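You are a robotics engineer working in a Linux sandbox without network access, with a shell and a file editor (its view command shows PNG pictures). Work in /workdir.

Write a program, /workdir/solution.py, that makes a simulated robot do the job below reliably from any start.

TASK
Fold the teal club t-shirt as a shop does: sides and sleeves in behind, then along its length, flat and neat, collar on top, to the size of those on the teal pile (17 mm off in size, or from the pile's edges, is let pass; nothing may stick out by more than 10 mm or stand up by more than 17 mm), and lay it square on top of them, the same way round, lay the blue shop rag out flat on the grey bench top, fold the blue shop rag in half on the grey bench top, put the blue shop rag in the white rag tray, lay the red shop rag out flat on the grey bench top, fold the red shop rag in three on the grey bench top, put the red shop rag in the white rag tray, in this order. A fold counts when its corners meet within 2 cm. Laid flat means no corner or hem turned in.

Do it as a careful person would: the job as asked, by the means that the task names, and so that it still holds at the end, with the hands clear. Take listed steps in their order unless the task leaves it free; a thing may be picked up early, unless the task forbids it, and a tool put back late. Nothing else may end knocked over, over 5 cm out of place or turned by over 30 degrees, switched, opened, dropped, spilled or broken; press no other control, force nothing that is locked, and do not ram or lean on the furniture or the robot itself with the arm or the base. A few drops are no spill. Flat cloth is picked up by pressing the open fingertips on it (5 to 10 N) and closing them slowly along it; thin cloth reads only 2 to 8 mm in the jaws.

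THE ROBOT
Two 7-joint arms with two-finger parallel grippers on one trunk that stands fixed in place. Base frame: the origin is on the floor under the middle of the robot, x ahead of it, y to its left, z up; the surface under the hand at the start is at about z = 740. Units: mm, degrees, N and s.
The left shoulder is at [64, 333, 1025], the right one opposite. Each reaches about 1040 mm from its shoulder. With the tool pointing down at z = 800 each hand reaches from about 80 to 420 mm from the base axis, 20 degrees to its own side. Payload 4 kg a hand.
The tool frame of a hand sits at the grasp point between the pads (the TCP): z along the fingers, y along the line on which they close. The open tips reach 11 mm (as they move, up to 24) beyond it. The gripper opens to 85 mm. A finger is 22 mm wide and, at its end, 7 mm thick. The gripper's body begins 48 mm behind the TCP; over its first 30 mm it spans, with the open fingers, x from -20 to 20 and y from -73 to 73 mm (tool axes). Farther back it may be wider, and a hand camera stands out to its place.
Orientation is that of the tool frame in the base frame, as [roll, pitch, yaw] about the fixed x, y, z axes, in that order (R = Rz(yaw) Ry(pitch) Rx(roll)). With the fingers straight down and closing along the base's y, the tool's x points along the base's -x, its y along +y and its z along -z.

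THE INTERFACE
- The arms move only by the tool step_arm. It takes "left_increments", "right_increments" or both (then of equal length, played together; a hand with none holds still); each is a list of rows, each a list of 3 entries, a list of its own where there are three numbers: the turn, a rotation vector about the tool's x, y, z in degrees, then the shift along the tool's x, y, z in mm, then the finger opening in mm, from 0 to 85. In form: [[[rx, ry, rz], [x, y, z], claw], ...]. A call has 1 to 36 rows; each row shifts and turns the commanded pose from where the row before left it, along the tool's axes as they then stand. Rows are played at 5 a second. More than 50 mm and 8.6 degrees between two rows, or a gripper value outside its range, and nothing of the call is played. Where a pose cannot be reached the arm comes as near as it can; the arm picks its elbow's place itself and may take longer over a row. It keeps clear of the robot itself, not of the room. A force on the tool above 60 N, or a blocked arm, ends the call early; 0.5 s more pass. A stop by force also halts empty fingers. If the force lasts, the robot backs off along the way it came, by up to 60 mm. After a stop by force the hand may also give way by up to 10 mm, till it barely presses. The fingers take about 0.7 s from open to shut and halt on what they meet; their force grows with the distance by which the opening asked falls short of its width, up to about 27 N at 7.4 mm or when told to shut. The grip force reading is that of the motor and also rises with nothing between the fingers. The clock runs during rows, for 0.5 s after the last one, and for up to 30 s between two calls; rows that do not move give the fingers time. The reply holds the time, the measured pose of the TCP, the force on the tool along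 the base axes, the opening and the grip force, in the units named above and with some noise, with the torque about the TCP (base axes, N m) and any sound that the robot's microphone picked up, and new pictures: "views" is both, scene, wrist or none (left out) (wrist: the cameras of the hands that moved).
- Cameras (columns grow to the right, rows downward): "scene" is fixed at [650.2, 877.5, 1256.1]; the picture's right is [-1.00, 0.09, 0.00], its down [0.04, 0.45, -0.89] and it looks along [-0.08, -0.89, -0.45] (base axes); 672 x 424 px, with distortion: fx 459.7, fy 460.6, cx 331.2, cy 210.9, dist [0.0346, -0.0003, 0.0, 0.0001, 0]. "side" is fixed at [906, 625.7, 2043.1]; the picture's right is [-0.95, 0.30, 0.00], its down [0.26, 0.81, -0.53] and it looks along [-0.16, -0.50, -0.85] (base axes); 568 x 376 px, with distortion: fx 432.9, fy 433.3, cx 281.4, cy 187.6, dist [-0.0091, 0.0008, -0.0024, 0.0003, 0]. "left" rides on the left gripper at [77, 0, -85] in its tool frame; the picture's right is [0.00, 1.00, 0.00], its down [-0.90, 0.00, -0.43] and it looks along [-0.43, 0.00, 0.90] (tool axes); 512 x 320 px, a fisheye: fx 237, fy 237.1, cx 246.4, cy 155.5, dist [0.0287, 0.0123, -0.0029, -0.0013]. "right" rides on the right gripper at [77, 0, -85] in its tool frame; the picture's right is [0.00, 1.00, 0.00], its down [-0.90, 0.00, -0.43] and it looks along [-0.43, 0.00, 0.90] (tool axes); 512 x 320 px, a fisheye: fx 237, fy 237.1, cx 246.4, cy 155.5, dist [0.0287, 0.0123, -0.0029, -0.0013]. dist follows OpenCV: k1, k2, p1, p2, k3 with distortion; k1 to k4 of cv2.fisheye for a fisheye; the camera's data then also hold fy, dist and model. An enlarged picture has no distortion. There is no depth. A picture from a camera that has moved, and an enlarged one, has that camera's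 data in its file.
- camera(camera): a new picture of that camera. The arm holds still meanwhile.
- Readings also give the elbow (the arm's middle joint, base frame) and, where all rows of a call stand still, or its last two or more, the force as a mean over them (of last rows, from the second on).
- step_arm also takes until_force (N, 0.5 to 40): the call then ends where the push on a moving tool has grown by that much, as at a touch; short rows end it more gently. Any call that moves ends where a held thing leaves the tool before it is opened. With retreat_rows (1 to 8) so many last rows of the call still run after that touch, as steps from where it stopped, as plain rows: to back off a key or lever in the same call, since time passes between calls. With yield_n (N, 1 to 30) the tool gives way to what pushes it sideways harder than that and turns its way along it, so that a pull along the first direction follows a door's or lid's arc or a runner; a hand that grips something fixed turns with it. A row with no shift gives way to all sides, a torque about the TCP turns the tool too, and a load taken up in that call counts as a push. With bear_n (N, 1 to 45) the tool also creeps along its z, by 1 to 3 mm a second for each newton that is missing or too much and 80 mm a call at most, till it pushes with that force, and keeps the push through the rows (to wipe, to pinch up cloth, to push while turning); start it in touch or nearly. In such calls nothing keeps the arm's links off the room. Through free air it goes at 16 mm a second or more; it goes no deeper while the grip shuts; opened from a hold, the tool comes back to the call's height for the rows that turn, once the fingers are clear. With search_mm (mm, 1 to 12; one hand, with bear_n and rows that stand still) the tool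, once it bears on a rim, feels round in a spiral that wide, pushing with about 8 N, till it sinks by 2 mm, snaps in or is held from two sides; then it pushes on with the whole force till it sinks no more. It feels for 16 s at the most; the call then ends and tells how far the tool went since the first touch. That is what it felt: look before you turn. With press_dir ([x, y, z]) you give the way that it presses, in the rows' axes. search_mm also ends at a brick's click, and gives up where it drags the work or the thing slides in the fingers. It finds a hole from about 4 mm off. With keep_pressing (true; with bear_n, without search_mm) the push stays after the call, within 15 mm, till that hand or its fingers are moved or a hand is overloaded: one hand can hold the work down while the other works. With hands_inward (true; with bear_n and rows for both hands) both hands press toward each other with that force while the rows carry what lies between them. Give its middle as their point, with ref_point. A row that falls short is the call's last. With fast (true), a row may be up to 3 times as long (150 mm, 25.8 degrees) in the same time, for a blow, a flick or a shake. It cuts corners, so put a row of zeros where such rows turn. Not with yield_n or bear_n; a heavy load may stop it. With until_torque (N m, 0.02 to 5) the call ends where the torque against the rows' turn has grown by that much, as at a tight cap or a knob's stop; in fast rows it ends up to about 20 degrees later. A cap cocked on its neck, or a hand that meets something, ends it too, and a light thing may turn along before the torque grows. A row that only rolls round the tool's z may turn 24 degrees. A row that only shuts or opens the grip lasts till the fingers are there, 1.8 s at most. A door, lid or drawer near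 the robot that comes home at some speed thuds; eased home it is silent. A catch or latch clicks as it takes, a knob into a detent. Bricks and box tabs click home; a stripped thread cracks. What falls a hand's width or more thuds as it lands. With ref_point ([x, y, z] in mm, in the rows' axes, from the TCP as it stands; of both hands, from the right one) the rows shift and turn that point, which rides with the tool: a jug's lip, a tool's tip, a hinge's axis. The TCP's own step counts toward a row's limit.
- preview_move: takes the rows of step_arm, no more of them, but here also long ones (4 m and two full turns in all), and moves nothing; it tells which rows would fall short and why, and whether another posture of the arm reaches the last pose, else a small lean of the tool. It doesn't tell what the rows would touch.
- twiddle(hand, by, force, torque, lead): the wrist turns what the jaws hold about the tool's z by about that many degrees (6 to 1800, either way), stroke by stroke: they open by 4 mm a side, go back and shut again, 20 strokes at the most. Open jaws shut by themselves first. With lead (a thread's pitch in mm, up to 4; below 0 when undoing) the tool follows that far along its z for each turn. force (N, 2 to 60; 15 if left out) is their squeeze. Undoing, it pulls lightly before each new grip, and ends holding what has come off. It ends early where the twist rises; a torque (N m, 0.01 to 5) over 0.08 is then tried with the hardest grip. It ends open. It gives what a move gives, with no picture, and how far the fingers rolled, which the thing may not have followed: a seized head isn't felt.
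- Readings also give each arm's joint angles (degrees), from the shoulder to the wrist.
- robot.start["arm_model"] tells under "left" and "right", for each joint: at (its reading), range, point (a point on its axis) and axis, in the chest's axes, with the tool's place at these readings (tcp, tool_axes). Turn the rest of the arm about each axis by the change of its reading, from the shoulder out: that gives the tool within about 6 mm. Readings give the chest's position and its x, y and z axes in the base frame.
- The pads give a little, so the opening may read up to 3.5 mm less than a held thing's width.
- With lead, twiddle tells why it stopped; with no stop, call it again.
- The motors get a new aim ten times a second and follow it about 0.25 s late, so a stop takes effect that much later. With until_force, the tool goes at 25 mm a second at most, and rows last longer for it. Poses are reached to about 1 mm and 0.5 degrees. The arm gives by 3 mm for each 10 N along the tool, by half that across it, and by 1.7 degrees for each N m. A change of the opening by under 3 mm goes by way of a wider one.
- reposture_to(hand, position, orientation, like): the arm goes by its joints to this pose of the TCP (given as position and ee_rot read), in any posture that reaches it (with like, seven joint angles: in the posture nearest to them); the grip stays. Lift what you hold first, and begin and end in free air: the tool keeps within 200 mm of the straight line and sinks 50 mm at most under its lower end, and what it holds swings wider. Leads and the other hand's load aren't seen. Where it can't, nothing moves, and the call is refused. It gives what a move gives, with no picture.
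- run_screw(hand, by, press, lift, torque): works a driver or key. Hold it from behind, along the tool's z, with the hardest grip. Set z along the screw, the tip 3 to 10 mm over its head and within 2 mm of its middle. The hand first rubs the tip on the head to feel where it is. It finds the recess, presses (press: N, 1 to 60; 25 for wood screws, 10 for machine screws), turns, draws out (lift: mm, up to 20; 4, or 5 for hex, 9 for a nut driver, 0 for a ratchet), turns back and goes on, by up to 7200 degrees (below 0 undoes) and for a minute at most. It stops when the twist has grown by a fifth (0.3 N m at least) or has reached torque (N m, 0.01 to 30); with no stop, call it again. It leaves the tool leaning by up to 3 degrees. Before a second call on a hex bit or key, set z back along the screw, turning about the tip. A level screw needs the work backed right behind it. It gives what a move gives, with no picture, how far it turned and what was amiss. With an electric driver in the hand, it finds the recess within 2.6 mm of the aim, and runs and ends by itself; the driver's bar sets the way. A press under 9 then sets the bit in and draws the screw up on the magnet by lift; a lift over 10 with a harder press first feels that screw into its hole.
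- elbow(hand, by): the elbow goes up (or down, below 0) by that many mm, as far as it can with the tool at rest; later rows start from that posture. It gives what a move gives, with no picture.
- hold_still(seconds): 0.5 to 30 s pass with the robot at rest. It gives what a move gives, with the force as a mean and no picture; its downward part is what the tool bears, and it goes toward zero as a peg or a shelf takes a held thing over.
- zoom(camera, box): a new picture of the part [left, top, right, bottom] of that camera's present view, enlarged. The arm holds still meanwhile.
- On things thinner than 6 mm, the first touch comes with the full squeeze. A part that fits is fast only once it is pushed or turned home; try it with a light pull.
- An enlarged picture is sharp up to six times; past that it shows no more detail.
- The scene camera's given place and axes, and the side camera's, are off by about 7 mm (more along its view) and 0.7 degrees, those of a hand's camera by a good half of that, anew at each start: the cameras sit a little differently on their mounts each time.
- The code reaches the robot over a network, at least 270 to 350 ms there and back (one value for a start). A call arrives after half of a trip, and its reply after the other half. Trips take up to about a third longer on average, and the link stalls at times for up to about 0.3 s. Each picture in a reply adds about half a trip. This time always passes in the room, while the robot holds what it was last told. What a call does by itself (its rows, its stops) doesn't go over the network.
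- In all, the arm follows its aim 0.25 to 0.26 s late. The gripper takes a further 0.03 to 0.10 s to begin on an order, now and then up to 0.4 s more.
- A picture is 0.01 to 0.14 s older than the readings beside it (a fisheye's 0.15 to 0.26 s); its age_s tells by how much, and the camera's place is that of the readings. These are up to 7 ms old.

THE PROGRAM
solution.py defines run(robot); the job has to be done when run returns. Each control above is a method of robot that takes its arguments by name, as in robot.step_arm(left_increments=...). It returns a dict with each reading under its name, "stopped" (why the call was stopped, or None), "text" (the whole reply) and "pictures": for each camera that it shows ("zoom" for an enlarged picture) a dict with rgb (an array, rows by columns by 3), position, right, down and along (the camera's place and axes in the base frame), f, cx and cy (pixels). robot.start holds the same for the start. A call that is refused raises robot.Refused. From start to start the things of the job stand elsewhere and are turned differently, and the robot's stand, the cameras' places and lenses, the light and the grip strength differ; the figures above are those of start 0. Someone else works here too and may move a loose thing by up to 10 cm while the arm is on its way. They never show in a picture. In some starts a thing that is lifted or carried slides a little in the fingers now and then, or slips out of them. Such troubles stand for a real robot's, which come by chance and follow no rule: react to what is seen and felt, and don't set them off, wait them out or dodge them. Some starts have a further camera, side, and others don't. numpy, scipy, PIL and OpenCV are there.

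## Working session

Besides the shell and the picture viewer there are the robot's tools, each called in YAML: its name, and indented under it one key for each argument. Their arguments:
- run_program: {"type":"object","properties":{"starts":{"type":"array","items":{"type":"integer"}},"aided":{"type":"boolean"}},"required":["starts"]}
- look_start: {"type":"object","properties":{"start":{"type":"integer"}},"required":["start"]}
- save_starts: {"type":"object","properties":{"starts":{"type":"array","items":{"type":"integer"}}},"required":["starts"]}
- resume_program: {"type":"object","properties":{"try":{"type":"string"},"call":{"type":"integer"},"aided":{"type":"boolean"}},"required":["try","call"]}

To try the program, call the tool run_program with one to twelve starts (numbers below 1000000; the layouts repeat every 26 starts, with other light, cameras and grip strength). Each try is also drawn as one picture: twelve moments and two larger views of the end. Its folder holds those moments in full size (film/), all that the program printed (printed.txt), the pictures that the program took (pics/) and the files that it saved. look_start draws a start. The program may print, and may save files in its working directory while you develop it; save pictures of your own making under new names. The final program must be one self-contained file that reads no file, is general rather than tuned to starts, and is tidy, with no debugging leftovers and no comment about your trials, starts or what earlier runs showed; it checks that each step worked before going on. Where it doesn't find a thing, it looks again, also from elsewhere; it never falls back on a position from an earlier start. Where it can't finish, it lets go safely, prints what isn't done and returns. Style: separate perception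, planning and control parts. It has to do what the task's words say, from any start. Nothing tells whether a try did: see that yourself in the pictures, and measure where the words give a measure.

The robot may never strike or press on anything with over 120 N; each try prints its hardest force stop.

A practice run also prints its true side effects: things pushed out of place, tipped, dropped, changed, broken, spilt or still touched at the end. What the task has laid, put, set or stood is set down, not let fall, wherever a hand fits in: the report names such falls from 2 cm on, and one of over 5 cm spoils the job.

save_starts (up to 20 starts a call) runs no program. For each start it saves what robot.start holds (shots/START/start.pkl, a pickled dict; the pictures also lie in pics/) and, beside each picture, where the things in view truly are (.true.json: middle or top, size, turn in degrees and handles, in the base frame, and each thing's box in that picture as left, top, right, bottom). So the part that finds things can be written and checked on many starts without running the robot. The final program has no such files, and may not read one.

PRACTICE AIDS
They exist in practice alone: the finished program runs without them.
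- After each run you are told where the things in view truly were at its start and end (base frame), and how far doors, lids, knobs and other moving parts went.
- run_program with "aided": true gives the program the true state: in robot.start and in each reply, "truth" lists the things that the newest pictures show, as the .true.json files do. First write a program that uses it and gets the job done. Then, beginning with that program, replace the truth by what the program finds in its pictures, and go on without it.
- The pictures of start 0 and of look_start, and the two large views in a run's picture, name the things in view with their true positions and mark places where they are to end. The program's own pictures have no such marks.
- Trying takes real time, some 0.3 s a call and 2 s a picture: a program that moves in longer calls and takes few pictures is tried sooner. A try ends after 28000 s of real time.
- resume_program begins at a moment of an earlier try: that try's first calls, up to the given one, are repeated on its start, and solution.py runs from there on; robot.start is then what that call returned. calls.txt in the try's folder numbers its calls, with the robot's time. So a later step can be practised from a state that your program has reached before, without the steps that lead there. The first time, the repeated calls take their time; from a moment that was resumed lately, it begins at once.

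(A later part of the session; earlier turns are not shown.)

run_program:
  starts: [0,1,16,8,2,5,3,19,7,9,11,15]
  aided: true

```text
start 0: the program ran to its end; ended at 342 s after 118 calls; force stops 0; side effects: none; picture: runs/011_start0/film.png
truly, at the start (base frame, mm): teal club t-shirt middle [408.0, 25.0, 772.0], its own corners (two of the hem, then the upper outer ends) [[396.0, 103.0, 741.0], [411.0, 32.0, 741.0], [314.0, -33.0, 741.0], [479.0, 86.0, 741.0]], the middle of its top edge [393.0, -61.0, 745.0], 21% lying open; blue shop rag middle [627.0, 401.0, 756.0], its own corners [[677.0, 325.0, 741.0], [665.0, 438.0, 741.0], [523.0, 416.0, 741.0], [551.0, 303.0, 741.0]], 31% lying open; grey bench top top [610.0, -10.0, 740.0], turned -90.0 degrees; white rag tray top [341.0, -432.0, 744.0], turned -89.0 degrees; red shop rag middle [587.0, -444.0, 761.0], its own corners [[574.0, -444.0, 741.0], [520.0, -406.0, 761.0], [517.0, -448.0, 768.0], [705.0, -503.0, 752.0]], 22% lying open; white rag tray middle [341.0, -432.0, 754.0], turned -89.0 degrees
truly, at the end (base frame, mm): teal club t-shirt middle [367.0, 430.0, 800.0], its own corners (two of the hem, then the upper outer ends) [[423.0, 479.0, 786.0], [413.0, 380.0, 797.0], [399.0, 475.0, 806.0], [427.0, 410.0, 789.0]], the middle of its top edge [462.0, 457.0, 783.0], 26% lying open; blue shop rag middle [812.0, 506.0, 751.0], its own corners [[719.0, 611.0, 749.0], [835.0, 494.0, 759.0], [831.0, 369.0, 741.0], [824.0, 384.0, 768.0]], 33% lying open; grey bench top top [610.0, -10.0, 740.0], turned -90.0 degrees; white rag tray top [341.0, -432.0, 744.0], turned -89.0 degrees; red shop rag middle [587.0, -443.0, 760.0], its own corners [[575.0, -444.0, 741.0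], [524.0, -395.0, 756.0], [517.0, -444.0, 764.0], [706.0, -503.0, 752.0]], 23% lying open; folded club t-shirt middle [369.0, 433.0, 771.0], turned -77.0 degrees; folded club t-shirt middle [380.0, 445.0, 750.0], turned -80.0 degrees; white rag tray middle [341.0, -432.0, 754.0], turned -89.0 degrees

start 1: the program ran to its end; ended at 305 s after 102 calls; force stops 0; side effects: none; picture: runs/011_start1/film.png
truly, at the start (base frame, mm): teal club t-shirt middle [425.0, 122.0, 772.0], its own corners (two of the hem, then the upper outer ends) [[420.0, 201.0, 741.0], [429.0, 129.0, 741.0], [327.0, 72.0, 741.0], [502.0, 178.0, 741.0]], the middle of its top edge [403.0, 38.0, 745.0], 20% lying open; blue shop rag middle [637.0, 501.0, 773.0], its own corners [[694.0, 435.0, 766.0], [668.0, 539.0, 741.0], [542.0, 518.0, 782.0], [592.0, 403.0, 742.0]], 32% lying open; grey bench top top [610.0, 90.0, 740.0], turned -90.0 degrees; white rag tray top [335.0, -296.0, 744.0], turned -86.0 degrees; red shop rag middle [587.0, -344.0, 761.0], its own corners [[575.0, -344.0, 741.0], [520.0, -306.0, 761.0], [517.0, -348.0, 768.0], [706.0, -402.0, 752.0]], 22% lying open; white rag tray middle [335.0, -296.0, 754.0], turned -86.0 degrees
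truly, at the end (base frame, mm): teal club t-shirt middle [480.0, 534.0, 795.0], its own corners (two of the hem, then the upper outer ends) [[542.0, 573.0, 790.0], [551.0, 471.0, 788.0], [509.0, 539.0, 786.0], [534.0, 536.0, 793.0]], the middle of its top edge [614.0, 529.0, 783.0], 30% lying open; blue shop rag middle [793.0, 629.0, 750.0], its own corners [[747.0, 688.0, 756.0], [840.0, 639.0, 741.0], [808.0, 477.0, 741.0], [748.0, 514.0, 742.0]], 37% lying open; grey bench top top [610.0, 90.0, 740.0], turned -90.0 degrees; white rag tray top [336.0, -298.0, 744.0], turned -86.0 degrees; red shop rag middle [586.0, -336.0, 757.0], its own corners [[573.0, -342.0, 741.0], [526.0, -289.0, 757.0], [515.0, -319.0, 759.0], [703.0, -403.0, 757.0]], 24% lying open; folded club t-shirt middle [505.0, 532.0, 771.0], turned -82.0 degrees; folded club t-shirt middle [517.0, 541.0, 750.0], turned -85.0 degrees; white rag tray middle [336.0, -298.0, 754.0], turned -86.0 degrees

start 16: the program ran to its end; ended at 210 s after 68 calls; force stops 0; side effects: none; picture: runs/011_start16/film.png
truly, at the start (base frame, mm): teal club t-shirt middle [455.0, 164.0, 772.0], its own corners (two of the hem, then the upper outer ends) [[451.0, 243.0, 741.0], [459.0, 171.0, 741.0], [356.0, 116.0, 741.0], [533.0, 218.0, 741.0]], the middle of its top edge [432.0, 81.0, 745.0], 21% lying open; blue shop rag middle [636.0, 496.0, 764.0], its own corners [[682.0, 425.0, 744.0], [665.0, 538.0, 741.0], [531.0, 529.0, 785.0], [605.0, 402.0, 753.0]], 27% lying open; grey bench top top [610.0, 90.0, 740.0], turned -90.0 degrees; white rag tray top [334.0, -330.0, 744.0], turned -84.0 degrees; red shop rag middle [587.0, -344.0, 761.0], its own corners [[575.0, -344.0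, 741.0], [520.0, -306.0, 761.0], [517.0, -348.0, 768.0], [706.0, -402.0, 752.0]], 22% lying open; white rag tray middle [334.0, -330.0, 754.0], turned -84.0 degrees
truly, at the end (base frame, mm): teal club t-shirt middle [491.0, -19.0, 746.0], its own corners (two of the hem, then the upper outer ends) [[678.0, -97.0, 751.0], [639.0, -217.0, 750.0], [302.0, -138.0, 749.0], [371.0, 20.0, 759.0]], the middle of its top edge [329.0, 99.0, 742.0], 71% lying open; blue shop rag middle [784.0, 618.0, 750.0], its own corners [[800.0, 524.0, 745.0], [852.0, 714.0, 741.0], [724.0, 576.0, 741.0], [859.0, 483.0, 746.0]], 38% lying open; grey bench top top [610.0, 90.0, 740.0], turned -90.0 degrees; white rag tray top [334.0, -331.0, 744.0], turned -85.0 degrees; red shop rag middle [587.0, -338.0, 758.0], its own corners [[576.0, -344.0, 741.0], [522.0, -301.0, 759.0], [520.0, -342.0, 768.0], [702.0, -405.0, 759.0]], 23% lying open; folded club t-shirt middle [464.0, 480.0, 771.0], turned -77.0 degrees; folded club t-shirt middle [474.0, 492.0, 750.0], turned -80.0 degrees
'sfloor'])
    ~~~~~~~~~^^^^^^^^^^^^^^^^^^^^^^^^^^^^^^^^^^^
  File "solution.py", line 1516, in fold
    raise NoWay("the hands cannot make the fold")
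<run_path>.NoWay: the hands cannot make the fold

start 8: the program ran to its end; ended at 348 s after 113 calls; force stops 0; side effects: none; picture: runs/011_start8/film.png
truly, at the start (base frame, mm): teal club t-shirt middle [430.0, 137.0, 772.0], its own corners (two of the hem, then the upper outer ends) [[428.0, 216.0, 741.0], [434.0, 144.0, 741.0], [330.0, 91.0, 741.0], [509.0, 189.0, 741.0]], the middle of its top edge [405.0, 54.0, 745.0], 21% lying open; blue shop rag middle [636.0, 497.0, 765.0], its own corners [[679.0, 426.0, 741.0], [665.0, 538.0, 741.0], [529.0, 528.0, 786.0], [575.0, 391.0, 750.0]], 27% lying open; grey bench top top [610.0, 90.0, 740.0], turned -90.0 degrees; white rag tray top [328.0, -214.0, 744.0], turned 87.0 degrees; red shop rag middle [587.0, -344.0, 761.0], its own corners [[575.0, -344.0, 741.0], [520.0, -306.0, 761.0], [517.0, -348.0, 768.0], [706.0, -402.0, 752.0]], 22% lying open; white rag tray middle [328.0, -214.0, 754.0], turned 87.0 degrees
truly, at the end (base frame, mm): teal club t-shirt middle [484.0, 477.0, 802.0], its own corners (two of the hem, then the upper outer ends) [[576.0, 579.0, 781.0], [535.0, 411.0, 783.0], [528.0, 431.0, 798.0], [526.0, 428.0, 809.0]], the middle of its top edge [549.0, 464.0, 786.0], 25% lying open; blue shop rag middle [773.0, 629.0, 751.0], its own corners [[773.0, 551.0, 746.0], [796.0, 681.0, 741.0], [751.0, 604.0, 741.0], [828.0, 478.0, 742.0]], 37% lying open; grey bench top top [610.0, 90.0, 740.0], turned -90.0 degrees; white rag tray top [328.0, -214.0, 744.0], turned 87.0 degrees; red shop rag middle [586.0, -342.0, 757.0], its own corners [[575.0, -344.0, 741.0], [518.0, -304.0, 757.0], [518.0, -352.0, 765.0], [704.0, -404.0, 757.0]], 22% lying open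; folded club t-shirt middle [465.0, 477.0, 771.0], turned -90.0 degrees; folded club t-shirt middle [476.0, 479.0, 750.0], turned -93.0 degrees; white rag tray middle [328.0, -214.0, 754.0], turned 87.0 degrees

start 2: the program ran to its end; ended at 336 s after 111 calls; force stops 0; side effects: none; picture: runs/011_start2/film.png
truly, at the start (base frame, mm): teal club t-shirt middle [433.0, 114.0, 772.0], its own corners (two of the hem, then the upper outer ends) [[422.0, 192.0, 741.0], [436.0, 121.0, 741.0], [338.0, 57.0, 741.0], [505.0, 174.0, 741.0]], the middle of its top edge [417.0, 28.0, 745.0], 20% lying open; blue shop rag middle [627.0, 501.0, 756.0], its own corners [[677.0, 425.0, 741.0], [665.0, 538.0, 741.0], [523.0, 516.0, 741.0], [551.0, 403.0, 741.0]], 31% lying open; grey bench top top [610.0, 90.0, 740.0], turned -90.0 degrees; white rag tray top [324.0, -340.0, 744.0], turned -93.0 degrees; red shop rag middle [587.0, -344.0, 761.0], its own corners [[574.0, -344.0, 741.0], [520.0, -306.0, 761.0], [517.0, -348.0, 768.0], [705.0, -403.0, 752.0]], 22% lying open; white rag tray middle [324.0, -340.0, 754.0], turned -93.0 degrees
truly, at the end (base frame, mm): teal club t-shirt middle [383.0, 512.0, 804.0], its own corners (two of the hem, then the upper outer ends) [[477.0, 562.0, 792.0], [453.0, 515.0, 785.0], [425.0, 556.0, 805.0], [417.0, 518.0, 799.0]], the middle of its top edge [485.0, 503.0, 797.0], 20% lying open; blue shop rag middle [790.0, 613.0, 750.0], its own corners [[748.0, 513.0, 747.0], [853.0, 696.0, 741.0], [770.0, 583.0, 741.0], [803.0, 514.0, 744.0]], 38% lying open; grey bench top top [610.0, 90.0, 740.0], turned -90.0 degrees; white rag tray top [324.0, -340.0, 744.0], turned -93.0 degrees; red shop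 rag middle [585.0, -338.0, 757.0], its own corners [[573.0, -343.0, 741.0], [523.0, -293.0, 756.0], [515.0, -339.0, 762.0], [703.0, -402.0, 757.0]], 23% lying open; folded club t-shirt middle [370.0, 485.0, 771.0], turned -102.0 degrees; folded club t-shirt middle [380.0, 483.0, 750.0], turned -104.0 degrees; white rag tray middle [324.0, -340.0, 754.0], turned -93.0 degrees

start 5: the program ran to its end; ended at 339 s after 111 calls; force stops 0; side effects: none; picture: runs/011_start5/film.png
truly, at the start (base frame, mm): teal club t-shirt middle [407.0, 43.0, 772.0], its own corners (two of the hem, then the upper outer ends) [[400.0, 122.0, 741.0], [411.0, 50.0, 741.0], [310.0, -9.0, 741.0], [483.0, 100.0, 741.0]], the middle of its top edge [387.0, -41.0, 745.0], 21% lying open; blue shop rag middle [629.0, 398.0, 758.0], its own corners [[679.0, 325.0, 741.0], [665.0, 438.0, 741.0], [529.0, 420.0, 758.0], [556.0, 297.0, 741.0]], 29% lying open; grey bench top top [610.0, -10.0, 740.0], turned -90.0 degrees; white rag tray top [321.0, -431.0, 744.0], turned -89.0 degrees; red shop rag middle [587.0, -444.0, 761.0], its own corners [[574.0, -444.0, 741.0], [520.0, -406.0, 761.0], [517.0, -448.0, 768.0], [705.0, -503.0, 752.0]], 22% lying open; white rag tray middle [321.0, -431.0, 754.0], turned -89.0 degrees
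truly, at the end (base frame, mm): teal club t-shirt middle [411.0, 396.0, 798.0], its own corners (two of the hem, then the upper outer ends) [[479.0, 424.0, 786.0], [479.0, 309.0, 784.0], [537.0, 347.0, 775.0], [415.0, 387.0, 795.0]], the middle of its top edge [496.0, 383.0, 783.0], 28% lying open; blue shop rag middle [806.0, 303.0, 750.0], its own corners [[746.0, 306.0, 741.0], [817.0, 247.0, 760.0], [722.0, 382.0, 756.0], [893.0, 441.0, 741.0]], 45% lying open; grey bench top top [610.0, -10.0, 740.0], turned -90.0 degrees; white rag tray top [321.0, -431.0, 744.0], turned -89.0 degrees; red shop rag middle [587.0, -443.0, 760.0], its own corners [[574.0, -444.0, 741.0], [524.0, -394.0, 756.0], [519.0, -450.0, 769.0], [706.0, -503.0, 753.0]], 23% lying open; folded club t-shirt middle [407.0, 396.0, 771.0], turned -95.0 degrees; folded club t-shirt middle [417.0, 394.0, 750.0], turned -98.0 degrees; white rag tray middle [321.0, -431.0, 754.0], turned -89.0 degrees

start 3: the program ran to its end; ended at 268 s after 90 calls; force stops 0; side effects: none; picture: runs/011_start3/film.png
truly, at the start (base frame, mm): teal club t-shirt middle [436.0, 49.0, 772.0], its own corners (two of the hem, then the upper outer ends) [[433.0, 128.0, 741.0], [440.0, 56.0, 741.0], [337.0, 1.0, 741.0], [514.0, 102.0, 741.0]], the middle of its top edge [412.0, -35.0, 745.0], 20% lying open; blue shop rag middle [634.0, 394.0, 762.0], its own corners [[681.0, 325.0, 743.0], [665.0, 438.0, 741.0], [538.0, 431.0, 794.0], [563.0, 297.0, 741.0]], 27% lying open; grey bench top top [610.0, -10.0, 740.0], turned -90.0 degrees; white rag tray top [334.0, -434.0, 744.0], turned -95.0 degrees; red shop rag middle [587.0, -444.0, 761.0], its own corners [[574.0, -444.0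, 741.0], [520.0, -406.0, 761.0], [517.0, -448.0, 768.0], [705.0, -503.0, 752.0]], 22% lying open; white rag tray middle [334.0, -434.0, 754.0], turned -95.0 degrees
truly, at the end (base frame, mm): teal club t-shirt middle [822.0, -14.0, 754.0], its own corners (two of the hem, then the upper outer ends) [[923.0, -51.0, 743.0], [707.0, -31.0, 742.0], [824.0, -206.0, 743.0], [862.0, 223.0, 743.0]], the middle of its top edge [775.0, -12.0, 766.0], 37% lying open; blue shop rag middle [634.0, 394.0, 762.0], its own corners [[681.0, 325.0, 743.0], [665.0, 438.0, 741.0], [538.0, 431.0, 794.0], [563.0, 297.0, 741.0]], 27% lying open; grey bench top top [610.0, -10.0, 740.0], turned -90.0 degrees; white rag tray top [334.0, -434.0, 744.0], turned -95.0 degrees; red shop rag middle [515.0, 46.0, 742.0], its own corners [[632.0, -101.0, 741.0], [365.0, -66.0, 741.0], [403.0, 203.0, 741.0], [638.0, 146.0, 761.0]], 96% lying open; folded club t-shirt middle [452.0, 399.0, 771.0], turned -98.0 degrees; folded club t-shirt middle [462.0, 396.0, 750.0], turned -101.0 degrees; white rag tray middle [334.0, -434.0, 754.0], turned -95.0 degrees

start 19: the program ran to its end; ended at 268 s after 96 calls; force stops 0; side effects: none; picture: runs/011_start19/film.png
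truly, at the start (base frame, mm): teal club t-shirt middle [409.0, 120.0, 772.0], its own corners (two of the hem, then the upper outer ends) [[398.0, 198.0, 741.0], [412.0, 127.0, 741.0], [314.0, 63.0, 741.0], [481.0, 180.0, 741.0]], the middle of its top edge [392.0, 34.0, 745.0], 21% lying open; blue shop rag middle [630.0, 498.0, 758.0], its own corners [[679.0, 425.0, 742.0], [665.0, 538.0, 741.0], [531.0, 528.0, 759.0], [562.0, 396.0, 741.0]], 29% lying open; grey bench top top [610.0, 90.0, 740.0], turned -90.0 degrees; white rag tray top [340.0, -200.0, 744.0], turned -91.0 degrees; red shop rag middle [587.0, -344.0, 761.0], its own corners [[574.0, -344.0, 741.0], [520.0, -306.0, 761.0], [517.0, -348.0, 768.0], [705.0, -403.0, 752.0]], 22% lying open; white rag tray middle [340.0, -200.0, 754.0], turned -91.0 degrees
truly, at the end (base frame, mm): teal club t-shirt middle [820.0, 1.0, 754.0], its own corners (two of the hem, then the upper outer ends) [[892.0, -40.0, 750.0], [714.0, -57.0, 742.0], [816.0, -141.0, 741.0], [848.0, 241.0, 741.0]], the middle of its top edge [770.0, 11.0, 762.0], 36% lying open; blue shop rag middle [447.0, 141.0, 741.0], its own corners [[588.0, 7.0, 745.0], [561.0, 263.0, 741.0], [310.0, 269.0, 749.0], [325.0, 18.0, 752.0]], 100% lying open; grey bench top top [610.0, 90.0, 740.0], turned -90.0 degrees; white rag tray top [340.0, -200.0, 744.0], turned -91.0 degrees; red shop rag middle [587.0, -344.0, 761.0], its own corners [[574.0, -344.0, 741.0], [520.0, -306.0, 761.0], [517.0, -348.0, 768.0], [705.0, -403.0, 752.0]], 22% lying open; white rag tray middle [340.0, -200.0, 754.0], turned -91.0 degrees; folded club t-shirt middle [406.0, 483.0, 771.0], turned -107.0 degrees; folded club t-shirt middle [416.0, 484.0, 750.0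], turned -109.0 degrees

start 7: the program ran to its end; ended at 248 s after 83 calls; force stops 0; side effects: none; picture: runs/011_start7/film.png
truly, at the start (base frame, mm): teal club t-shirt middle [444.0, 90.0, 772.0], its own corners (two of the hem, then the upper outer ends) [[439.0, 169.0, 741.0], [448.0, 97.0, 741.0], [346.0, 40.0, 741.0], [521.0, 146.0, 741.0]], the middle of its top edge [423.0, 6.0, 745.0], 20% lying open; blue shop rag middle [627.0, 451.0, 756.0], its own corners [[677.0, 375.0, 741.0], [665.0, 488.0, 741.0], [523.0, 466.0, 741.0], [551.0, 353.0, 741.0]], 31% lying open; grey bench top top [610.0, 40.0, 740.0], turned -90.0 degrees; white rag tray top [320.0, -361.0, 744.0], turned -90.0 degrees; red shop rag middle [587.0, -394.0, 761.0], its own corners [[574.0, -394.0, 741.0], [520.0, -356.0, 761.0], [517.0, -398.0, 768.0], [705.0, -453.0, 752.0]], 22% lying open; white rag tray middle [320.0, -361.0, 754.0], turned -90.0 degrees
truly, at the end (base frame, mm): teal club t-shirt middle [819.0, -25.0, 754.0], its own corners (two of the hem, then the upper outer ends) [[876.0, -33.0, 748.0], [696.0, -87.0, 742.0], [825.0, -175.0, 746.0], [858.0, 219.0, 753.0]], the middle of its top edge [779.0, -18.0, 761.0], 39% lying open; blue shop rag middle [627.0, 451.0, 756.0], its own corners [[677.0, 375.0, 741.0], [665.0, 488.0, 741.0], [523.0, 466.0, 741.0], [551.0, 353.0, 741.0]], 31% lying open; grey bench top top [610.0, 40.0, 740.0], turned -90.0 degrees; white rag tray top [320.0, -361.0, 744.0], turned -90.0 degrees; red shop rag middle [486.0, 56.0, 742.0], its own corners [[578.0, -115.0, 741.0], [334.0, -26.0, 745.0], [402.0, 229.0, 741.0], [626.0, 127.0, 756.0]], 98% lying open; folded club t-shirt middle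 [379.0, 468.0, 771.0], turned -62.0 degrees; folded club t-shirt middle [385.0, 473.0, 750.0], turned -65.0 degrees; white rag tray middle [320.0, -361.0, 754.0], turned -90.0 degrees

start 9: the program ran to its end; ended at 244 s after 82 calls; force stops 0; side effects: none; picture: runs/011_start9/film.png
truly, at the start (base frame, mm): teal club t-shirt middle [431.0, 111.0, 772.0], its own corners (two of the hem, then the upper outer ends) [[419.0, 189.0, 741.0], [434.0, 118.0, 741.0], [336.0, 54.0, 741.0], [503.0, 172.0, 741.0]], the middle of its top edge [415.0, 26.0, 745.0], 21% lying open; blue shop rag middle [627.0, 501.0, 756.0], its own corners [[677.0, 425.0, 741.0], [665.0, 538.0, 741.0], [523.0, 516.0, 741.0], [551.0, 403.0, 741.0]], 31% lying open; grey bench top top [610.0, 90.0, 740.0], turned -90.0 degrees; white rag tray top [327.0, -319.0, 744.0], turned -90.0 degrees; red shop rag middle [587.0, -344.0, 761.0], its own corners [[575.0, -344.0, 741.0], [520.0, -306.0, 761.0], [517.0, -348.0, 768.0], [706.0, -402.0, 752.0]], 22% lying open; white rag tray middle [327.0, -319.0, 754.0], turned -90.0 degrees
truly, at the end (base frame, mm): teal club t-shirt middle [818.0, -24.0, 753.0], its own corners (two of the hem, then the upper outer ends) [[887.0, -45.0, 749.0], [691.0, -79.0, 743.0], [847.0, -236.0, 745.0], [851.0, 218.0, 743.0]], the middle of its top edge [773.0, -16.0, 768.0], 39% lying open; blue shop rag middle [542.0, 64.0, 745.0], its own corners [[544.0, 7.0, 742.0], [592.0, -97.0, 750.0], [369.0, 36.0, 741.0], [530.0, 233.0, 753.0]], 76% lying open; grey bench top top [610.0, 90.0, 740.0], turned -90.0 degrees; white rag tray top [327.0, -319.0, 744.0], turned -90.0 degrees; red shop rag middle [586.0, -342.0,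 759.0], its own corners [[575.0, -344.0, 741.0], [521.0, -315.0, 760.0], [511.0, -337.0, 764.0], [706.0, -402.0, 752.0]], 23% lying open; white rag tray middle [327.0, -319.0, 754.0], turned -90.0 degrees; folded club t-shirt middle [390.0, 484.0, 771.0], turned -85.0 degrees; folded club t-shirt middle [402.0, 491.0, 750.0], turned -88.0 degrees

start 11: the program ran to its end; ended at 259 s after 81 calls; force stops 0; side effects: none; picture: runs/011_start11/film.png
truly, at the start (base frame, mm): teal club t-shirt middle [435.0, 107.0, 772.0], its own corners (two of the hem, then the upper outer ends) [[425.0, 185.0, 741.0], [438.0, 114.0, 741.0], [339.0, 51.0, 741.0], [508.0, 167.0, 741.0]], the middle of its top edge [418.0, 22.0, 745.0], 20% lying open; blue shop rag middle [630.0, 498.0, 758.0], its own corners [[680.0, 426.0, 741.0], [665.0, 538.0, 741.0], [529.0, 522.0, 776.0], [560.0, 395.0, 741.0]], 30% lying open; grey bench top top [610.0, 90.0, 740.0], turned -90.0 degrees; white rag tray top [333.0, -304.0, 744.0], turned -87.0 degrees; red shop rag middle [587.0, -344.0, 761.0], its own corners [[575.0, -344.0, 741.0], [520.0, -306.0, 761.0], [517.0, -348.0, 768.0], [706.0, -402.0, 752.0]], 22% lying open; white rag tray middle [333.0, -304.0, 754.0], turned -87.0 degrees
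truly, at the end (base frame, mm): teal club t-shirt middle [820.0, -17.0, 754.0], its own corners (two of the hem, then the upper outer ends) [[902.0, -53.0, 746.0], [689.0, -50.0, 743.0], [841.0, -201.0, 742.0], [860.0, 223.0, 751.0]], the middle of its top edge [775.0, -18.0, 772.0], 37% lying open; blue shop rag middle [630.0, 498.0, 758.0], its own corners [[680.0, 426.0, 741.0], [665.0, 538.0, 741.0], [529.0, 522.0, 776.0], [560.0, 395.0, 741.0]], 30% lying open; grey bench top top [610.0, 90.0, 740.0], turned -90.0 degrees; white rag tray top [333.0, -304.0, 744.0], turned -87.0 degrees; red shop rag middle [468.0, 51.0, 742.0], its own corners [[328.0, -74.0, 741.0], [363.0, 180.0, 742.0], [607.0, 180.0, 744.0], [592.0, -87.0, 741.0]], 97% lying open; white rag tray middle [333.0, -304.0, 754.0], turned -87.0 degrees; folded club t-shirt middle [406.0, 486.0, 771.0], turned -119.0 degrees; folded club t-shirt middle [415.0, 489.0, 750.0], turned -122.0 degrees

start 15: the program ran to its end; ended at 309 s after 94 calls; force stops 0; side effects: rag blue is still touched; picture: runs/011_start15/film.png
truly, at the start (base frame, mm): teal club t-shirt middle [393.0, 112.0, 772.0], its own corners (two of the hem, then the upper outer ends) [[373.0, 189.0, 741.0], [395.0, 119.0, 741.0], [306.0, 44.0, 741.0], [457.0, 181.0, 741.0]], the middle of its top edge [387.0, 25.0, 745.0], 20% lying open; blue shop rag middle [639.0, 495.0, 767.0], its own corners [[680.0, 426.0, 743.0], [665.0, 538.0, 741.0], [528.0, 517.0, 782.0], [576.0, 401.0, 743.0]], 26% lying open; grey bench top top [610.0, 90.0, 740.0], turned -90.0 degrees; white rag tray top [343.0, -280.0, 744.0], turned -90.0 degrees; red shop rag middle [587.0, -344.0, 761.0], its own corners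 [[575.0, -344.0, 741.0], [520.0, -306.0, 761.0], [517.0, -348.0, 768.0], [706.0, -402.0, 752.0]], 22% lying open; white rag tray middle [343.0, -280.0, 754.0], turned -90.0 degrees
truly, at the end (base frame, mm): teal club t-shirt middle [813.0, -27.0, 752.0], its own corners (two of the hem, then the upper outer ends) [[889.0, -48.0, 742.0], [670.0, -94.0, 748.0], [830.0, -216.0, 750.0], [860.0, 214.0, 754.0]], the middle of its top edge [797.0, -28.0, 751.0], 42% lying open; blue shop rag middle [303.0, -154.0, 764.0], its own corners [[336.0, -104.0, 741.0], [329.0, -93.0, 741.0], [287.0, -137.0, 762.0], [350.0, -216.0, 745.0]], 22% lying open; grey bench top top [610.0, 90.0, 740.0], turned -90.0 degrees; white rag tray top [343.0, -280.0, 744.0], turned -90.0 degrees; red shop rag middle [587.0, -344.0, 761.0], its own corners [[575.0, -344.0, 741.0], [520.0, -306.0, 761.0], [517.0, -348.0, 768.0], [706.0, -402.0, 752.0]], 22% lying open; white rag tray middle [343.0, -280.0, 754.0], turned -90.0 degrees
"solution.py", line 1239, in carry
    self.check(holds)
    ~~~~~~~~~~^^^^^^^
  File "solution.py", line 1229, in check
    raise Slip("the fingers are empty")
<run_path>.Slip: the fingers are empty
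```

```bash
cd /workdir; ls; ls src exp tools; wc -l src/*.py; ls runs | tail -20
```

```text
exp
log.txt
old
out
pics
runs
shots
solution.py
src
start0
tools
exp:
e1.py
e2.py
e3.py
e4.py
e5.py
e6.py
e7.py
e8.py
e9.py

src:
a_head.py
b_kin.py
d_cam.py
dev_starts.py
e_see.py
f_fit.py
g_plan.py
h_ctl.py
i_eyes.py
j_moves.py
k_job.py
z_dev.py

tools:
b.sh
crop.py
dd.py
grid.py
load.py
m.sh
mock.py
mont.py
overview.py
t_cal.py
t_col.py
t_fit.py
t_lay.py
t_map.py
t_pink.py
t_red.py
t_things.py
   54 src/a_head.py
  208 src/b_kin.py
  174 src/d_cam.py
    1 src/dev_starts.py
  158 src/e_see.py
  177 src/f_fit.py
  245 src/g_plan.py
  264 src/h_ctl.py
  129 src/i_eyes.py
  121 src/j_moves.py
  164 src/k_job.py
   62 src/z_dev.py
 1757 total
009_start5
009_start7
009_start8
009_start9
010_start1
010_start16
010_start2
010_start9
011_start0
011_start1
011_start11
011_start15
011_start16
011_start19
011_start2
011_start3
011_start5
011_start7
011_start8
011_start9
```

```bash
cd /workdir; cat src/a_head.py src/b_kin.py src/d_cam.py
```

```text
import copy
import itertools
import math
import time

import cv2
import numpy as np
from scipy import ndimage
from scipy.optimize import least_squares, minimize
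from scipy.spatial.transform import Rotation

HANDS = ("left", "right")
OTHER = {"left": "right", "right": "left"}
SIDE = {"left": 1.0, "right": -1.0}
BENCH = 740.0
TRAY_SIZE = (330.0, 200.0)
TRAY_RIM = BENCH + 28
PILE_SIZE = (217.0, 179.0)
PILE_TOP = BENCH + 40
CLOTHS = {"teal": "teal t-shirt", "blue": "blue rag", "red": "red rag"}


class Trouble(Exception):
    """A step could not be carried out."""


class NoWay(Trouble):
    """The arms cannot make a move; nothing was done."""


def unit(v):
    v = np.asarray(v, float)
    return v / max(np.linalg.norm(v), 1e-9)


def length(v):
    return float(np.linalg.norm(v))


def heading(v):
    return math.degrees(math.atan2(v[1], v[0]))


def direction(degrees):
    return np.array([math.cos(math.radians(degrees)), math.sin(math.radians(degrees))])


def left_of(v):
    return np.array([-v[1], v[0]])


def wrap(degrees, period=360.0):
    return (degrees + period / 2) % period - period / 2


# ======================================================================================
# Kinematics
# ======================================================================================
# A pose is [x, y, z, yaw, lean_x, lean_y]: the TCP's place, the turn about the fingers
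# (not wrapped, so that it also tells which way round the wrist goes) and the angle by
# which the fingers lean away from straight down, as a vector along the bench.

FINGERS_DOWN = np.diag([-1.0, 1.0, -1.0])
CAMERA_ON_TOOL = np.array([77.0, 0.0, -85.0])
CAMERA_AXES = np.array([[0.0, 1.0, 0.0], [-0.902, 0.0, -0.432], [-0.432, 0.0, 0.902]])
HAND_BALLS = np.array([(0, 0, -240), (0, 0, -170), (0, 0, -110), (0, 0, -65), CAMERA_ON_TOOL,
                       (0, 45, -55), (0, -45, -55), (0, 0, -15), (0, 0, 22)], float)
BALL_RADII = np.array([52, 52, 52, 65, 55, 50, 50, 55, 50, 48, 48, 42, 28, 22, 22, 26, 18], float)
ROW_TURN = 7.9


def turn_matrix(axis, radians):
    x, y, z = axis
    c, s = math.cos(radians), math.sin(radians)
    k = 1 - c
    return np.array([[c + x * x * k, x * y * k - z * s, x * z * k + y * s],
                     [y * x * k + z * s, c + y * y * k, y * z * k - x * s],
                     [z * x * k - y * s, z * y * k + x * s, c + z * z * k]])


def lean_matrix(lean):
    size = math.hypot(lean[0], lean[1])
    if size < 1e-6:
        return np.eye(3)
    return turn_matrix((lean[1] / size, -lean[0] / size, 0.0), math.radians(size))


def tool_axes(pose):
    return lean_matrix(pose[4:6]) @ turn_matrix((0, 0, 1), math.radians(pose[3])) @ FINGERS_DOWN


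def tool_at(place, yaw, lean=(0.0, 0.0), point=(0.0, 0.0, 0.0)):
    """The pose that puts a point of the tool at a place."""
    pose = np.array([*place, yaw, *lean], float)
    pose[:3] -= tool_axes(pose) @ point
    return pose


def shifted(pose, xy=(0.0, 0.0), up=0.0):
    return pose + (*xy, up, 0.0, 0.0, 0.0)


def turn_vector(matrix):
    axis = 0.5 * np.array([matrix[2, 1] - matrix[1, 2], matrix[0, 2] - matrix[2, 0],
                           matrix[1, 0] - matrix[0, 1]])
    sine = length(axis)
    return axis if sine < 1e-9 else axis * math.atan2(sine, (np.trace(matrix) - 1) / 2) / sine


def fingertips(opening=0.0):
    """The point between the fingertips; they swing on arcs, so it depends on the opening."""
    return np.array([0.0, 0.0, 24.0 - 57.0 + math.sqrt(57.0 ** 2 - (opening / 2 - 5.0) ** 2)])


class Arm:
    """The joints of one arm."""

    def __init__(self, model, chest):
        self.at = np.array(model["at"], float)
        self.low, self.high = np.array(model["range"], float).T
        self.points = np.array(model["point"], float) + chest
        self.axes = np.array([unit(a) for a in model["axis"]])
        self.tcp = np.array(model["tcp"], float) + chest
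        self.tool = Rotation.from_matrix(np.array(model["tool_axes"], float).T).as_matrix()
        self.shoulder = np.array([*self.points[0, :2], self.points[1, 2]])
        self.upper = length(self.points[3] - self.shoulder)
        self.fore = length(self.points[5] - self.points[3])
        self.hand = length(self.tcp - self.points[5])
        self.roll_sense = np.sign(self.axes[6] @ self.tool[:, 2])
        self.base_sense = np.sign(self.axes[0, 2])

    def forward(self, joints):
        """The tool's place and axes, and each joint's point and axis."""
        turn, shift = np.eye(3), np.zeros(3)
        points, axes = np.empty((7, 3)), np.empty((7, 3))
        for i in range(7):
            points[i] = turn @ self.points[i] + shift
            axes[i] = turn @ self.axes[i]
            turn = turn @ turn_matrix(self.axes[i], math.radians(joints[i] - self.at[i]))
            shift = points[i] - turn @ self.points[i]
        return turn @ self.tcp + shift, turn @ self.tool, points, axes

    def solve(self, joints, pose, rounds=8, like=None):
        """The nearest joint angles for a pose, or None. With like, they are drawn toward these."""
        goal = tool_axes(pose)
        joints = np.array(joints, float)
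        for done in range(rounds):
            tcp, tool, points, axes = self.forward(joints)
            miss = np.concatenate([(pose[:3] - tcp) / 1000, 0.3 * turn_vector(goal @ tool.T)])
            drawing = like is not None and done < rounds - 6
            if length(miss) < 7e-4 and not drawing:
                return joints
            lever = tcp - points
            swing = axes[:, [1, 2, 0]] * lever[:, [2, 0, 1]] - axes[:, [2, 0, 1]] * lever[:, [1, 2, 0]]
            jacobian = np.vstack([swing.T / 1000, 0.3 * axes.T])
            wish = 0.4 * np.radians(like - joints) if drawing else np.zeros(7)
            free = np.ones(7)
            for _ in range(3):
                used = jacobian * free
                step = wish * free + used.T @ np.linalg.solve(
                    used @ used.T + 2e-5 * np.eye(6), miss - used @ wish)
                stuck = ((joints >= self.high - 2) & (step > 0)) | ((joints <= self.low + 2) & (step < 0))
                if not stuck.any():
                    break
                free[stuck] = 0
            step = np.degrees(step)
            joints = np.clip(joints + step * min(1.0, 15 / max(np.abs(step).max(), 1e-9)),
                             self.low + 2, self.high - 2)
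        return None

    def upright(self, pose):
        """The arm's bearing and its three bends for a pose, with the elbow straight up."""
        fingers = tool_axes(pose)[:, 2]
        wrist = pose[:3] - self.hand * fingers - self.shoulder
        out, span = math.hypot(wrist[0], wrist[1]), length(wrist)
        reach = min(span, self.upper + self.fore - 1)
        at_shoulder = math.acos(np.clip((self.upper ** 2 + reach ** 2 - self.fore ** 2) / (2 * self.upper * reach), -1, 1))
        at_elbow = math.acos(np.clip((reach ** 2 - self.upper ** 2 - self.fore ** 2) / (2 * self.upper * self.fore), -1, 1))
        dip = math.atan2(out, wrist[2]) - at_shoulder
        forearm = np.array([*(math.sin(dip + at_elbow) * unit(wrist[:2])), math.cos(dip + at_elbow)])
        bend = math.acos(np.clip(forearm @ fingers, -1, 1))
        return heading(wrist), math.degrees(dip), math.degrees(at_elbow), math.degrees(bend), span

    def natural(self, pose, swivel=0.0):
        """Joint angles for a pose with the elbow up (or swung aside by about swivel), or None."""
        bearing, dip, elbow, bend, _ = self.upright(pose)
        roll = self.roll_sense * (180 + bearing - pose[3])
        like = np.array([self.base_sense * bearing + swivel / 2, max(dip, 10), swivel, elbow, -swivel / 2, bend, roll])
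        joints = self.solve(np.clip(like, self.low + 5, self.high - 5), pose, rounds=22, like=like)
        return joints if joints is not None and abs(joints[6] - roll) < 150 else None

    def at_ease(self, pose):
        """Whether a pose leaves the joints some play."""
        _, _, _, bend, span = self.upright(pose)
        return bend < 104 and 262 < span < self.upper + self.fore - 25

    def posed(self, place, yaw, lean=(0.0, 0.0), point=(0.0, 0.0, 0.0)):
        """The pose that puts a point of the tool at a place, leaning as nearly so as the arm allows."""
        outward = unit(np.asarray(place[:2]) - self.shoulder[:2])
        for more in sorted(range(-45, 91, 3), key=abs):
            pose = tool_at(place, yaw, np.add(lean, more * outward), point)
            if self.at_ease(pose):
                break
        return pose

    def mid_yaw(self, xy):
        """The yaw at which the last joint stands in the middle of its range."""
        return 180 + heading(np.asarray(xy[:2]) - self.shoulder[:2])

    def yaws(self, xy, yaw, period=180.0):
        """Of the yaws that are alike, those that the last joint allows; the easiest first."""
        middle = self.mid_yaw(xy)
        nearest = wrap(yaw - middle, period)
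        return [middle + off for off in (nearest, nearest - math.copysign(period, nearest)) if abs(off) < 160]

    def pose_of(self, place, angles, joints):
        axes = Rotation.from_euler("xyz", angles, degrees=True).as_matrix()
        fingers = axes[:, 2]
        lean = math.degrees(math.acos(np.clip(-fingers[2], -1, 1))) * unit(fingers[:2])
        yaw = heading((lean_matrix(lean).T @ axes @ FINGERS_DOWN)[:, 0])
        expected = self.mid_yaw(place - self.hand * fingers) - self.roll_sense * joints[6]
        return tool_at(place, expected + wrap(yaw - expected), lean)

    def balls(self, joints):
        """The centres of balls that cover the arm; the last one is at the fingertips."""
        tcp, tool, points, _ = self.forward(joints)
        upper = self.shoulder + np.outer((0.3, 0.55, 0.8), points[3] - self.shoulder)
        fore = points[3] + np.outer((0, 0.25, 0.5, 0.75, 1), points[5] - points[3])
        return np.vstack([upper, fore, tcp + HAND_BALLS @ tool.T])

    def trace(self, joints, poses):
        """The joint angles at the last of these poses and the balls at each; None if one is out of reach."""
        balls = []
        for pose in poses:
            joints = self.solve(joints, pose)
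            if joints is None or np.abs(joints[[0, 2]]).max() > 125:
                return None
            balls.append(self.balls(joints))
        return joints, np.array(balls)

    def sweep(self, first, last):
        """The balls on the way from one posture to another by the joints."""
        return np.array([self.balls(joints) for joints in np.linspace(first, last, 12)])


def in_step(starts, ways, pace):
    """Cuts the ways of one or both hands into rows that keep step with each other."""
    rows = {h: [] for h in ways}
    last = dict(starts)
    for i, step in enumerate(np.broadcast_to(pace, len(next(iter(ways.values()))))):
        changes = {h: ways[h][i] - last[h] for h in ways}
        count = max(math.ceil(max(length(c[:3]) / step, length(c[3:]) / ROW_TURN, 1) - 1e-6) for c in changes.values())
        for h in ways:
            rows[h] += [last[h] + changes[h] * k / count for k in range(1, count + 1)]
            last[h] = ways[h][i]
    return rows


def arms_apart(first, second):
    """The least gap between two arms along their rows of balls."""
    gaps = np.linalg.norm(first[..., :, None, :] - second[..., None, :, :], axis=-1)
    return (gaps - BALL_RADII[:, None] - BALL_RADII).min() - 14


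# ======================================================================================
# Perception: cameras
# ======================================================================================

class Grid:
    """A top view of part of the bench: rows run toward the robot, columns to its right."""

    def __init__(self, low, high, cell):
        self.cell = cell
        self.corner = np.array(high, float)
        self.shape = tuple(int(v) for v in np.ceil((self.corner - np.asarray(low)) / cell))

    @classmethod
    def around(cls, points, margin, cell):
        points = np.reshape(points, (-1, 2))
        return cls(points.min(0) - margin, points.max(0) + margin, cell)

    def places(self):
        return self.corner - self.cell * np.stack(np.indices(self.shape), -1)

    def place(self, cells):
        return self.corner - self.cell * np.asarray(cells, float)

    def index(self, places):
        return (self.corner - np.asarray(places, float)) / self.cell

    def points(self, mask):
        return self.place(np.argwhere(mask))

    def read(self, image, places):
        cells = np.moveaxis(self.index(places), -1, 0)
        return ndimage.map_coordinates(image, cells, order=1, mode="nearest")

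    def fill(self, polygon):
        mask = np.zeros(self.shape, np.uint8)
        cv2.fillPoly(mask, [np.round(self.index(polygon)[:, ::-1] * 8).astype(np.int32)], 1, shift=3)
        return mask > 0


class View:
    """A picture of a hand's camera; mount corrects the camera's turn (radians) and place."""

    FINGER = np.array([[x, y, z] for x in (-12, 12) for y, z in ((40, 11), (51, 11), (39, -25), (80, -25), (80, -70))])
    PALM = np.array([[x, y, z] for x in (-22, 30) for y in (-80, 80) for z in (-44, -80)])

    def __init__(self, picture, mount=np.zeros(6), bench_colour=(0.0, 0.0)):
        self.rgb, self.bench_colour = picture["rgb"], bench_colour
        self.given_axes = np.array([picture["right"], picture["down"], picture["along"]], float)
        self.given_place = np.array(picture["position"], float)
        self.focal = np.array([picture["f"], picture.get("fy", picture["f"])], float)
        self.middle = np.array([picture["cx"], picture["cy"]], float)
        self.bend = np.array(picture["dist"], float) if picture.get("model") == "fisheye" else None
        self.clear = self.clear_of_fingers()
        self.correct(mount)

    def from_pose(self, pose):
        """The view that the camera will have at a pose of its hand."""
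        view, axes = copy.copy(self), tool_axes(pose)
        view.axes, view.place = CAMERA_AXES @ axes.T, pose[:3] + axes @ CAMERA_ON_TOOL
        return view

    def correct(self, mount):
        self.axes = Rotation.from_rotvec(mount[:3]).as_matrix() @ self.given_axes
        self.place = self.given_place + mount[3:] @ self.given_axes

    def pixels(self, rays):
        across = np.hypot(rays[..., 0], rays[..., 1]) + 1e-9
        angle = np.arctan2(across, rays[..., 2])
        if self.bend is None:
            radius = np.tan(np.minimum(angle, 1.3))
        else:
            radius = angle * np.polyval([*self.bend[::-1], 1], np.minimum(angle, 1.3) ** 2)
        return rays[..., :2] * (radius / across)[..., None] * self.focal + self.middle

    def rays(self, places, z):
        """The lines of sight to places at a height, in the camera's axes."""
        places = np.asarray(places, float)
        return (np.concatenate([places, np.full(places.shape[:-1] + (1,), z)], -1) - self.place) @ self.axes.T

    def project(self, places, z):
        return self.pixels(self.rays(places, z))

    def meet(self, rays, z):
        """Where lines of sight meet a height."""
        rays = rays @ self.axes
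        return self.place[:2] + rays[..., :2] * (z - self.place[2]) / rays[..., 2:]

    def clear_of_fingers(self):
        """The pixels that the open fingers do not hide."""
        mask = np.ones(self.rgb.shape[:2], np.uint8)
        for part in (self.FINGER, self.FINGER * (1, -1, 1), self.PALM):
            rays = (part - CAMERA_ON_TOOL) @ CAMERA_AXES.T
            outline = np.concatenate([a + (rays - a) * t for a in rays for t in (0, 0.25, 0.5)])
            spots = np.clip(self.pixels(outline), -4000, 4000).astype(np.int32)
            cv2.fillConvexPoly(mask, cv2.convexHull(spots), 0)
        return mask

    def sees(self, places, z):
        rays = self.rays(places, z)
        spots = np.moveaxis(self.pixels(rays)[..., ::-1], -1, 0)
        return (ndimage.map_coordinates(self.clear, spots, order=0) > 0) & (
            rays[..., 2] > 0.52 * np.linalg.norm(rays, axis=-1))

    def top(self, grid, z):
        """The picture as seen from straight above, and where it holds anything."""
        places = grid.places()
        spots = self.project(places, z).astype(np.float32)
        return cv2.remap(self.rgb, spots, None, cv2.INTER_CUBIC, borderMode=cv2.BORDER_REPLICATE), self.sees(places, z)


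def log_colours(image, blur=0.8):
    """Brightness, redness and blueness, on scales on which the light only adds an offset."""
    red, green, blue = np.moveaxis(np.log(cv2.GaussianBlur(image.astype(np.float32), (0, 0), blur) + 3), -1, 0)
    return np.stack([(red + green + blue) / 3, red - green, blue - green], -1)


def grain_matches(first, second, grid, reach):
    """Pairs of places at which two top views show the same patch of the bench's grain."""
    (a, a_good), (b, b_good) = first, second
    half, pairs = 18, []
    both = cv2.erode((a_good & b_good).astype(np.uint8), np.ones((2 * half + 1,) * 2), borderValue=0)
    edge = half + reach
    for row in range(edge, grid.shape[0] - edge, half):
        for column in range(edge, grid.shape[1] - edge, half):
            if not both[row, column]:
                continue
            score = cv2.matchTemplate(b[row - edge:row + edge + 1, column - edge:column + edge + 1],
                                      a[row - half:row + half + 1, column - half:column + half + 1],
                                      cv2.TM_CCOEFF_NORMED)
            i, k = np.unravel_index(score.argmax(), score.shape)
            if score[i, k] > 0.5 and 0 < i < 2 * reach and 0 < k < 2 * reach:
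                fine = [(s[0] - s[2]) / (2 * (s[0] - 2 * s[1] + s[2]) - 1e-9)
                        for s in (score[i - 1:i + 2, k], score[i, k - 1:k + 2])]
                pairs.append([(row, column), (row + i - reach + fine[0], column + k - reach + fine[1])])
    return grid.place(np.reshape(pairs, (-1, 2, 2)))


def bench_grain(view, grid):
    image, seen = view.top(grid, BENCH)
    colours = log_colours(image)
    usual = np.median(colours[seen], axis=0)
    good = seen & (np.abs(colours - usual) < (0.45, 0.07, 0.07)).all(-1)
    grain = colours[..., 0] - cv2.GaussianBlur(colours[..., 0], (0, 0), 5)
    return np.clip(grain, -0.06, 0.06), cv2.morphologyEx(good.astype(np.uint8), cv2.MORPH_CLOSE, np.ones((3, 3))) > 0


def calibrate(shots):
    """The mounts of the hands' cameras that make these pictures agree on the bench's grain."""
    grid = Grid((220, -500), (960, 560), 2.0)
    views = [View(picture) for _, picture in shots]
    doubt = np.array(2 * ([0.007] * 3 + [3.0] * 3))

    def apply(errors):
        mounts = dict(zip(HANDS, (errors * doubt).reshape(2, 6)))
        for (hand, _), view in zip(shots, views):
            view.correct(mounts[hand])
        return mounts

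    def misses(errors):
        apply(errors)
        return np.concatenate([(a.meet(ra, BENCH) - b.meet(rb, BENCH)).ravel() for a, ra, b, rb in links] + [errors])

    errors = np.zeros(12)
    for reach in (10, 3):
        apply(errors)
        grains = [bench_grain(view, grid) for view in views]
        links = []
        for i, k in itertools.combinations(range(len(views)), 2):
            pairs = grain_matches(grains[i], grains[k], grid, reach)
            links.append((views[i], views[i].rays(pairs[:, 0], BENCH), views[k], views[k].rays(pairs[:, 1], BENCH)))
        errors = least_squares(misses, errors, loss="soft_l1").x
    return apply(errors)
```

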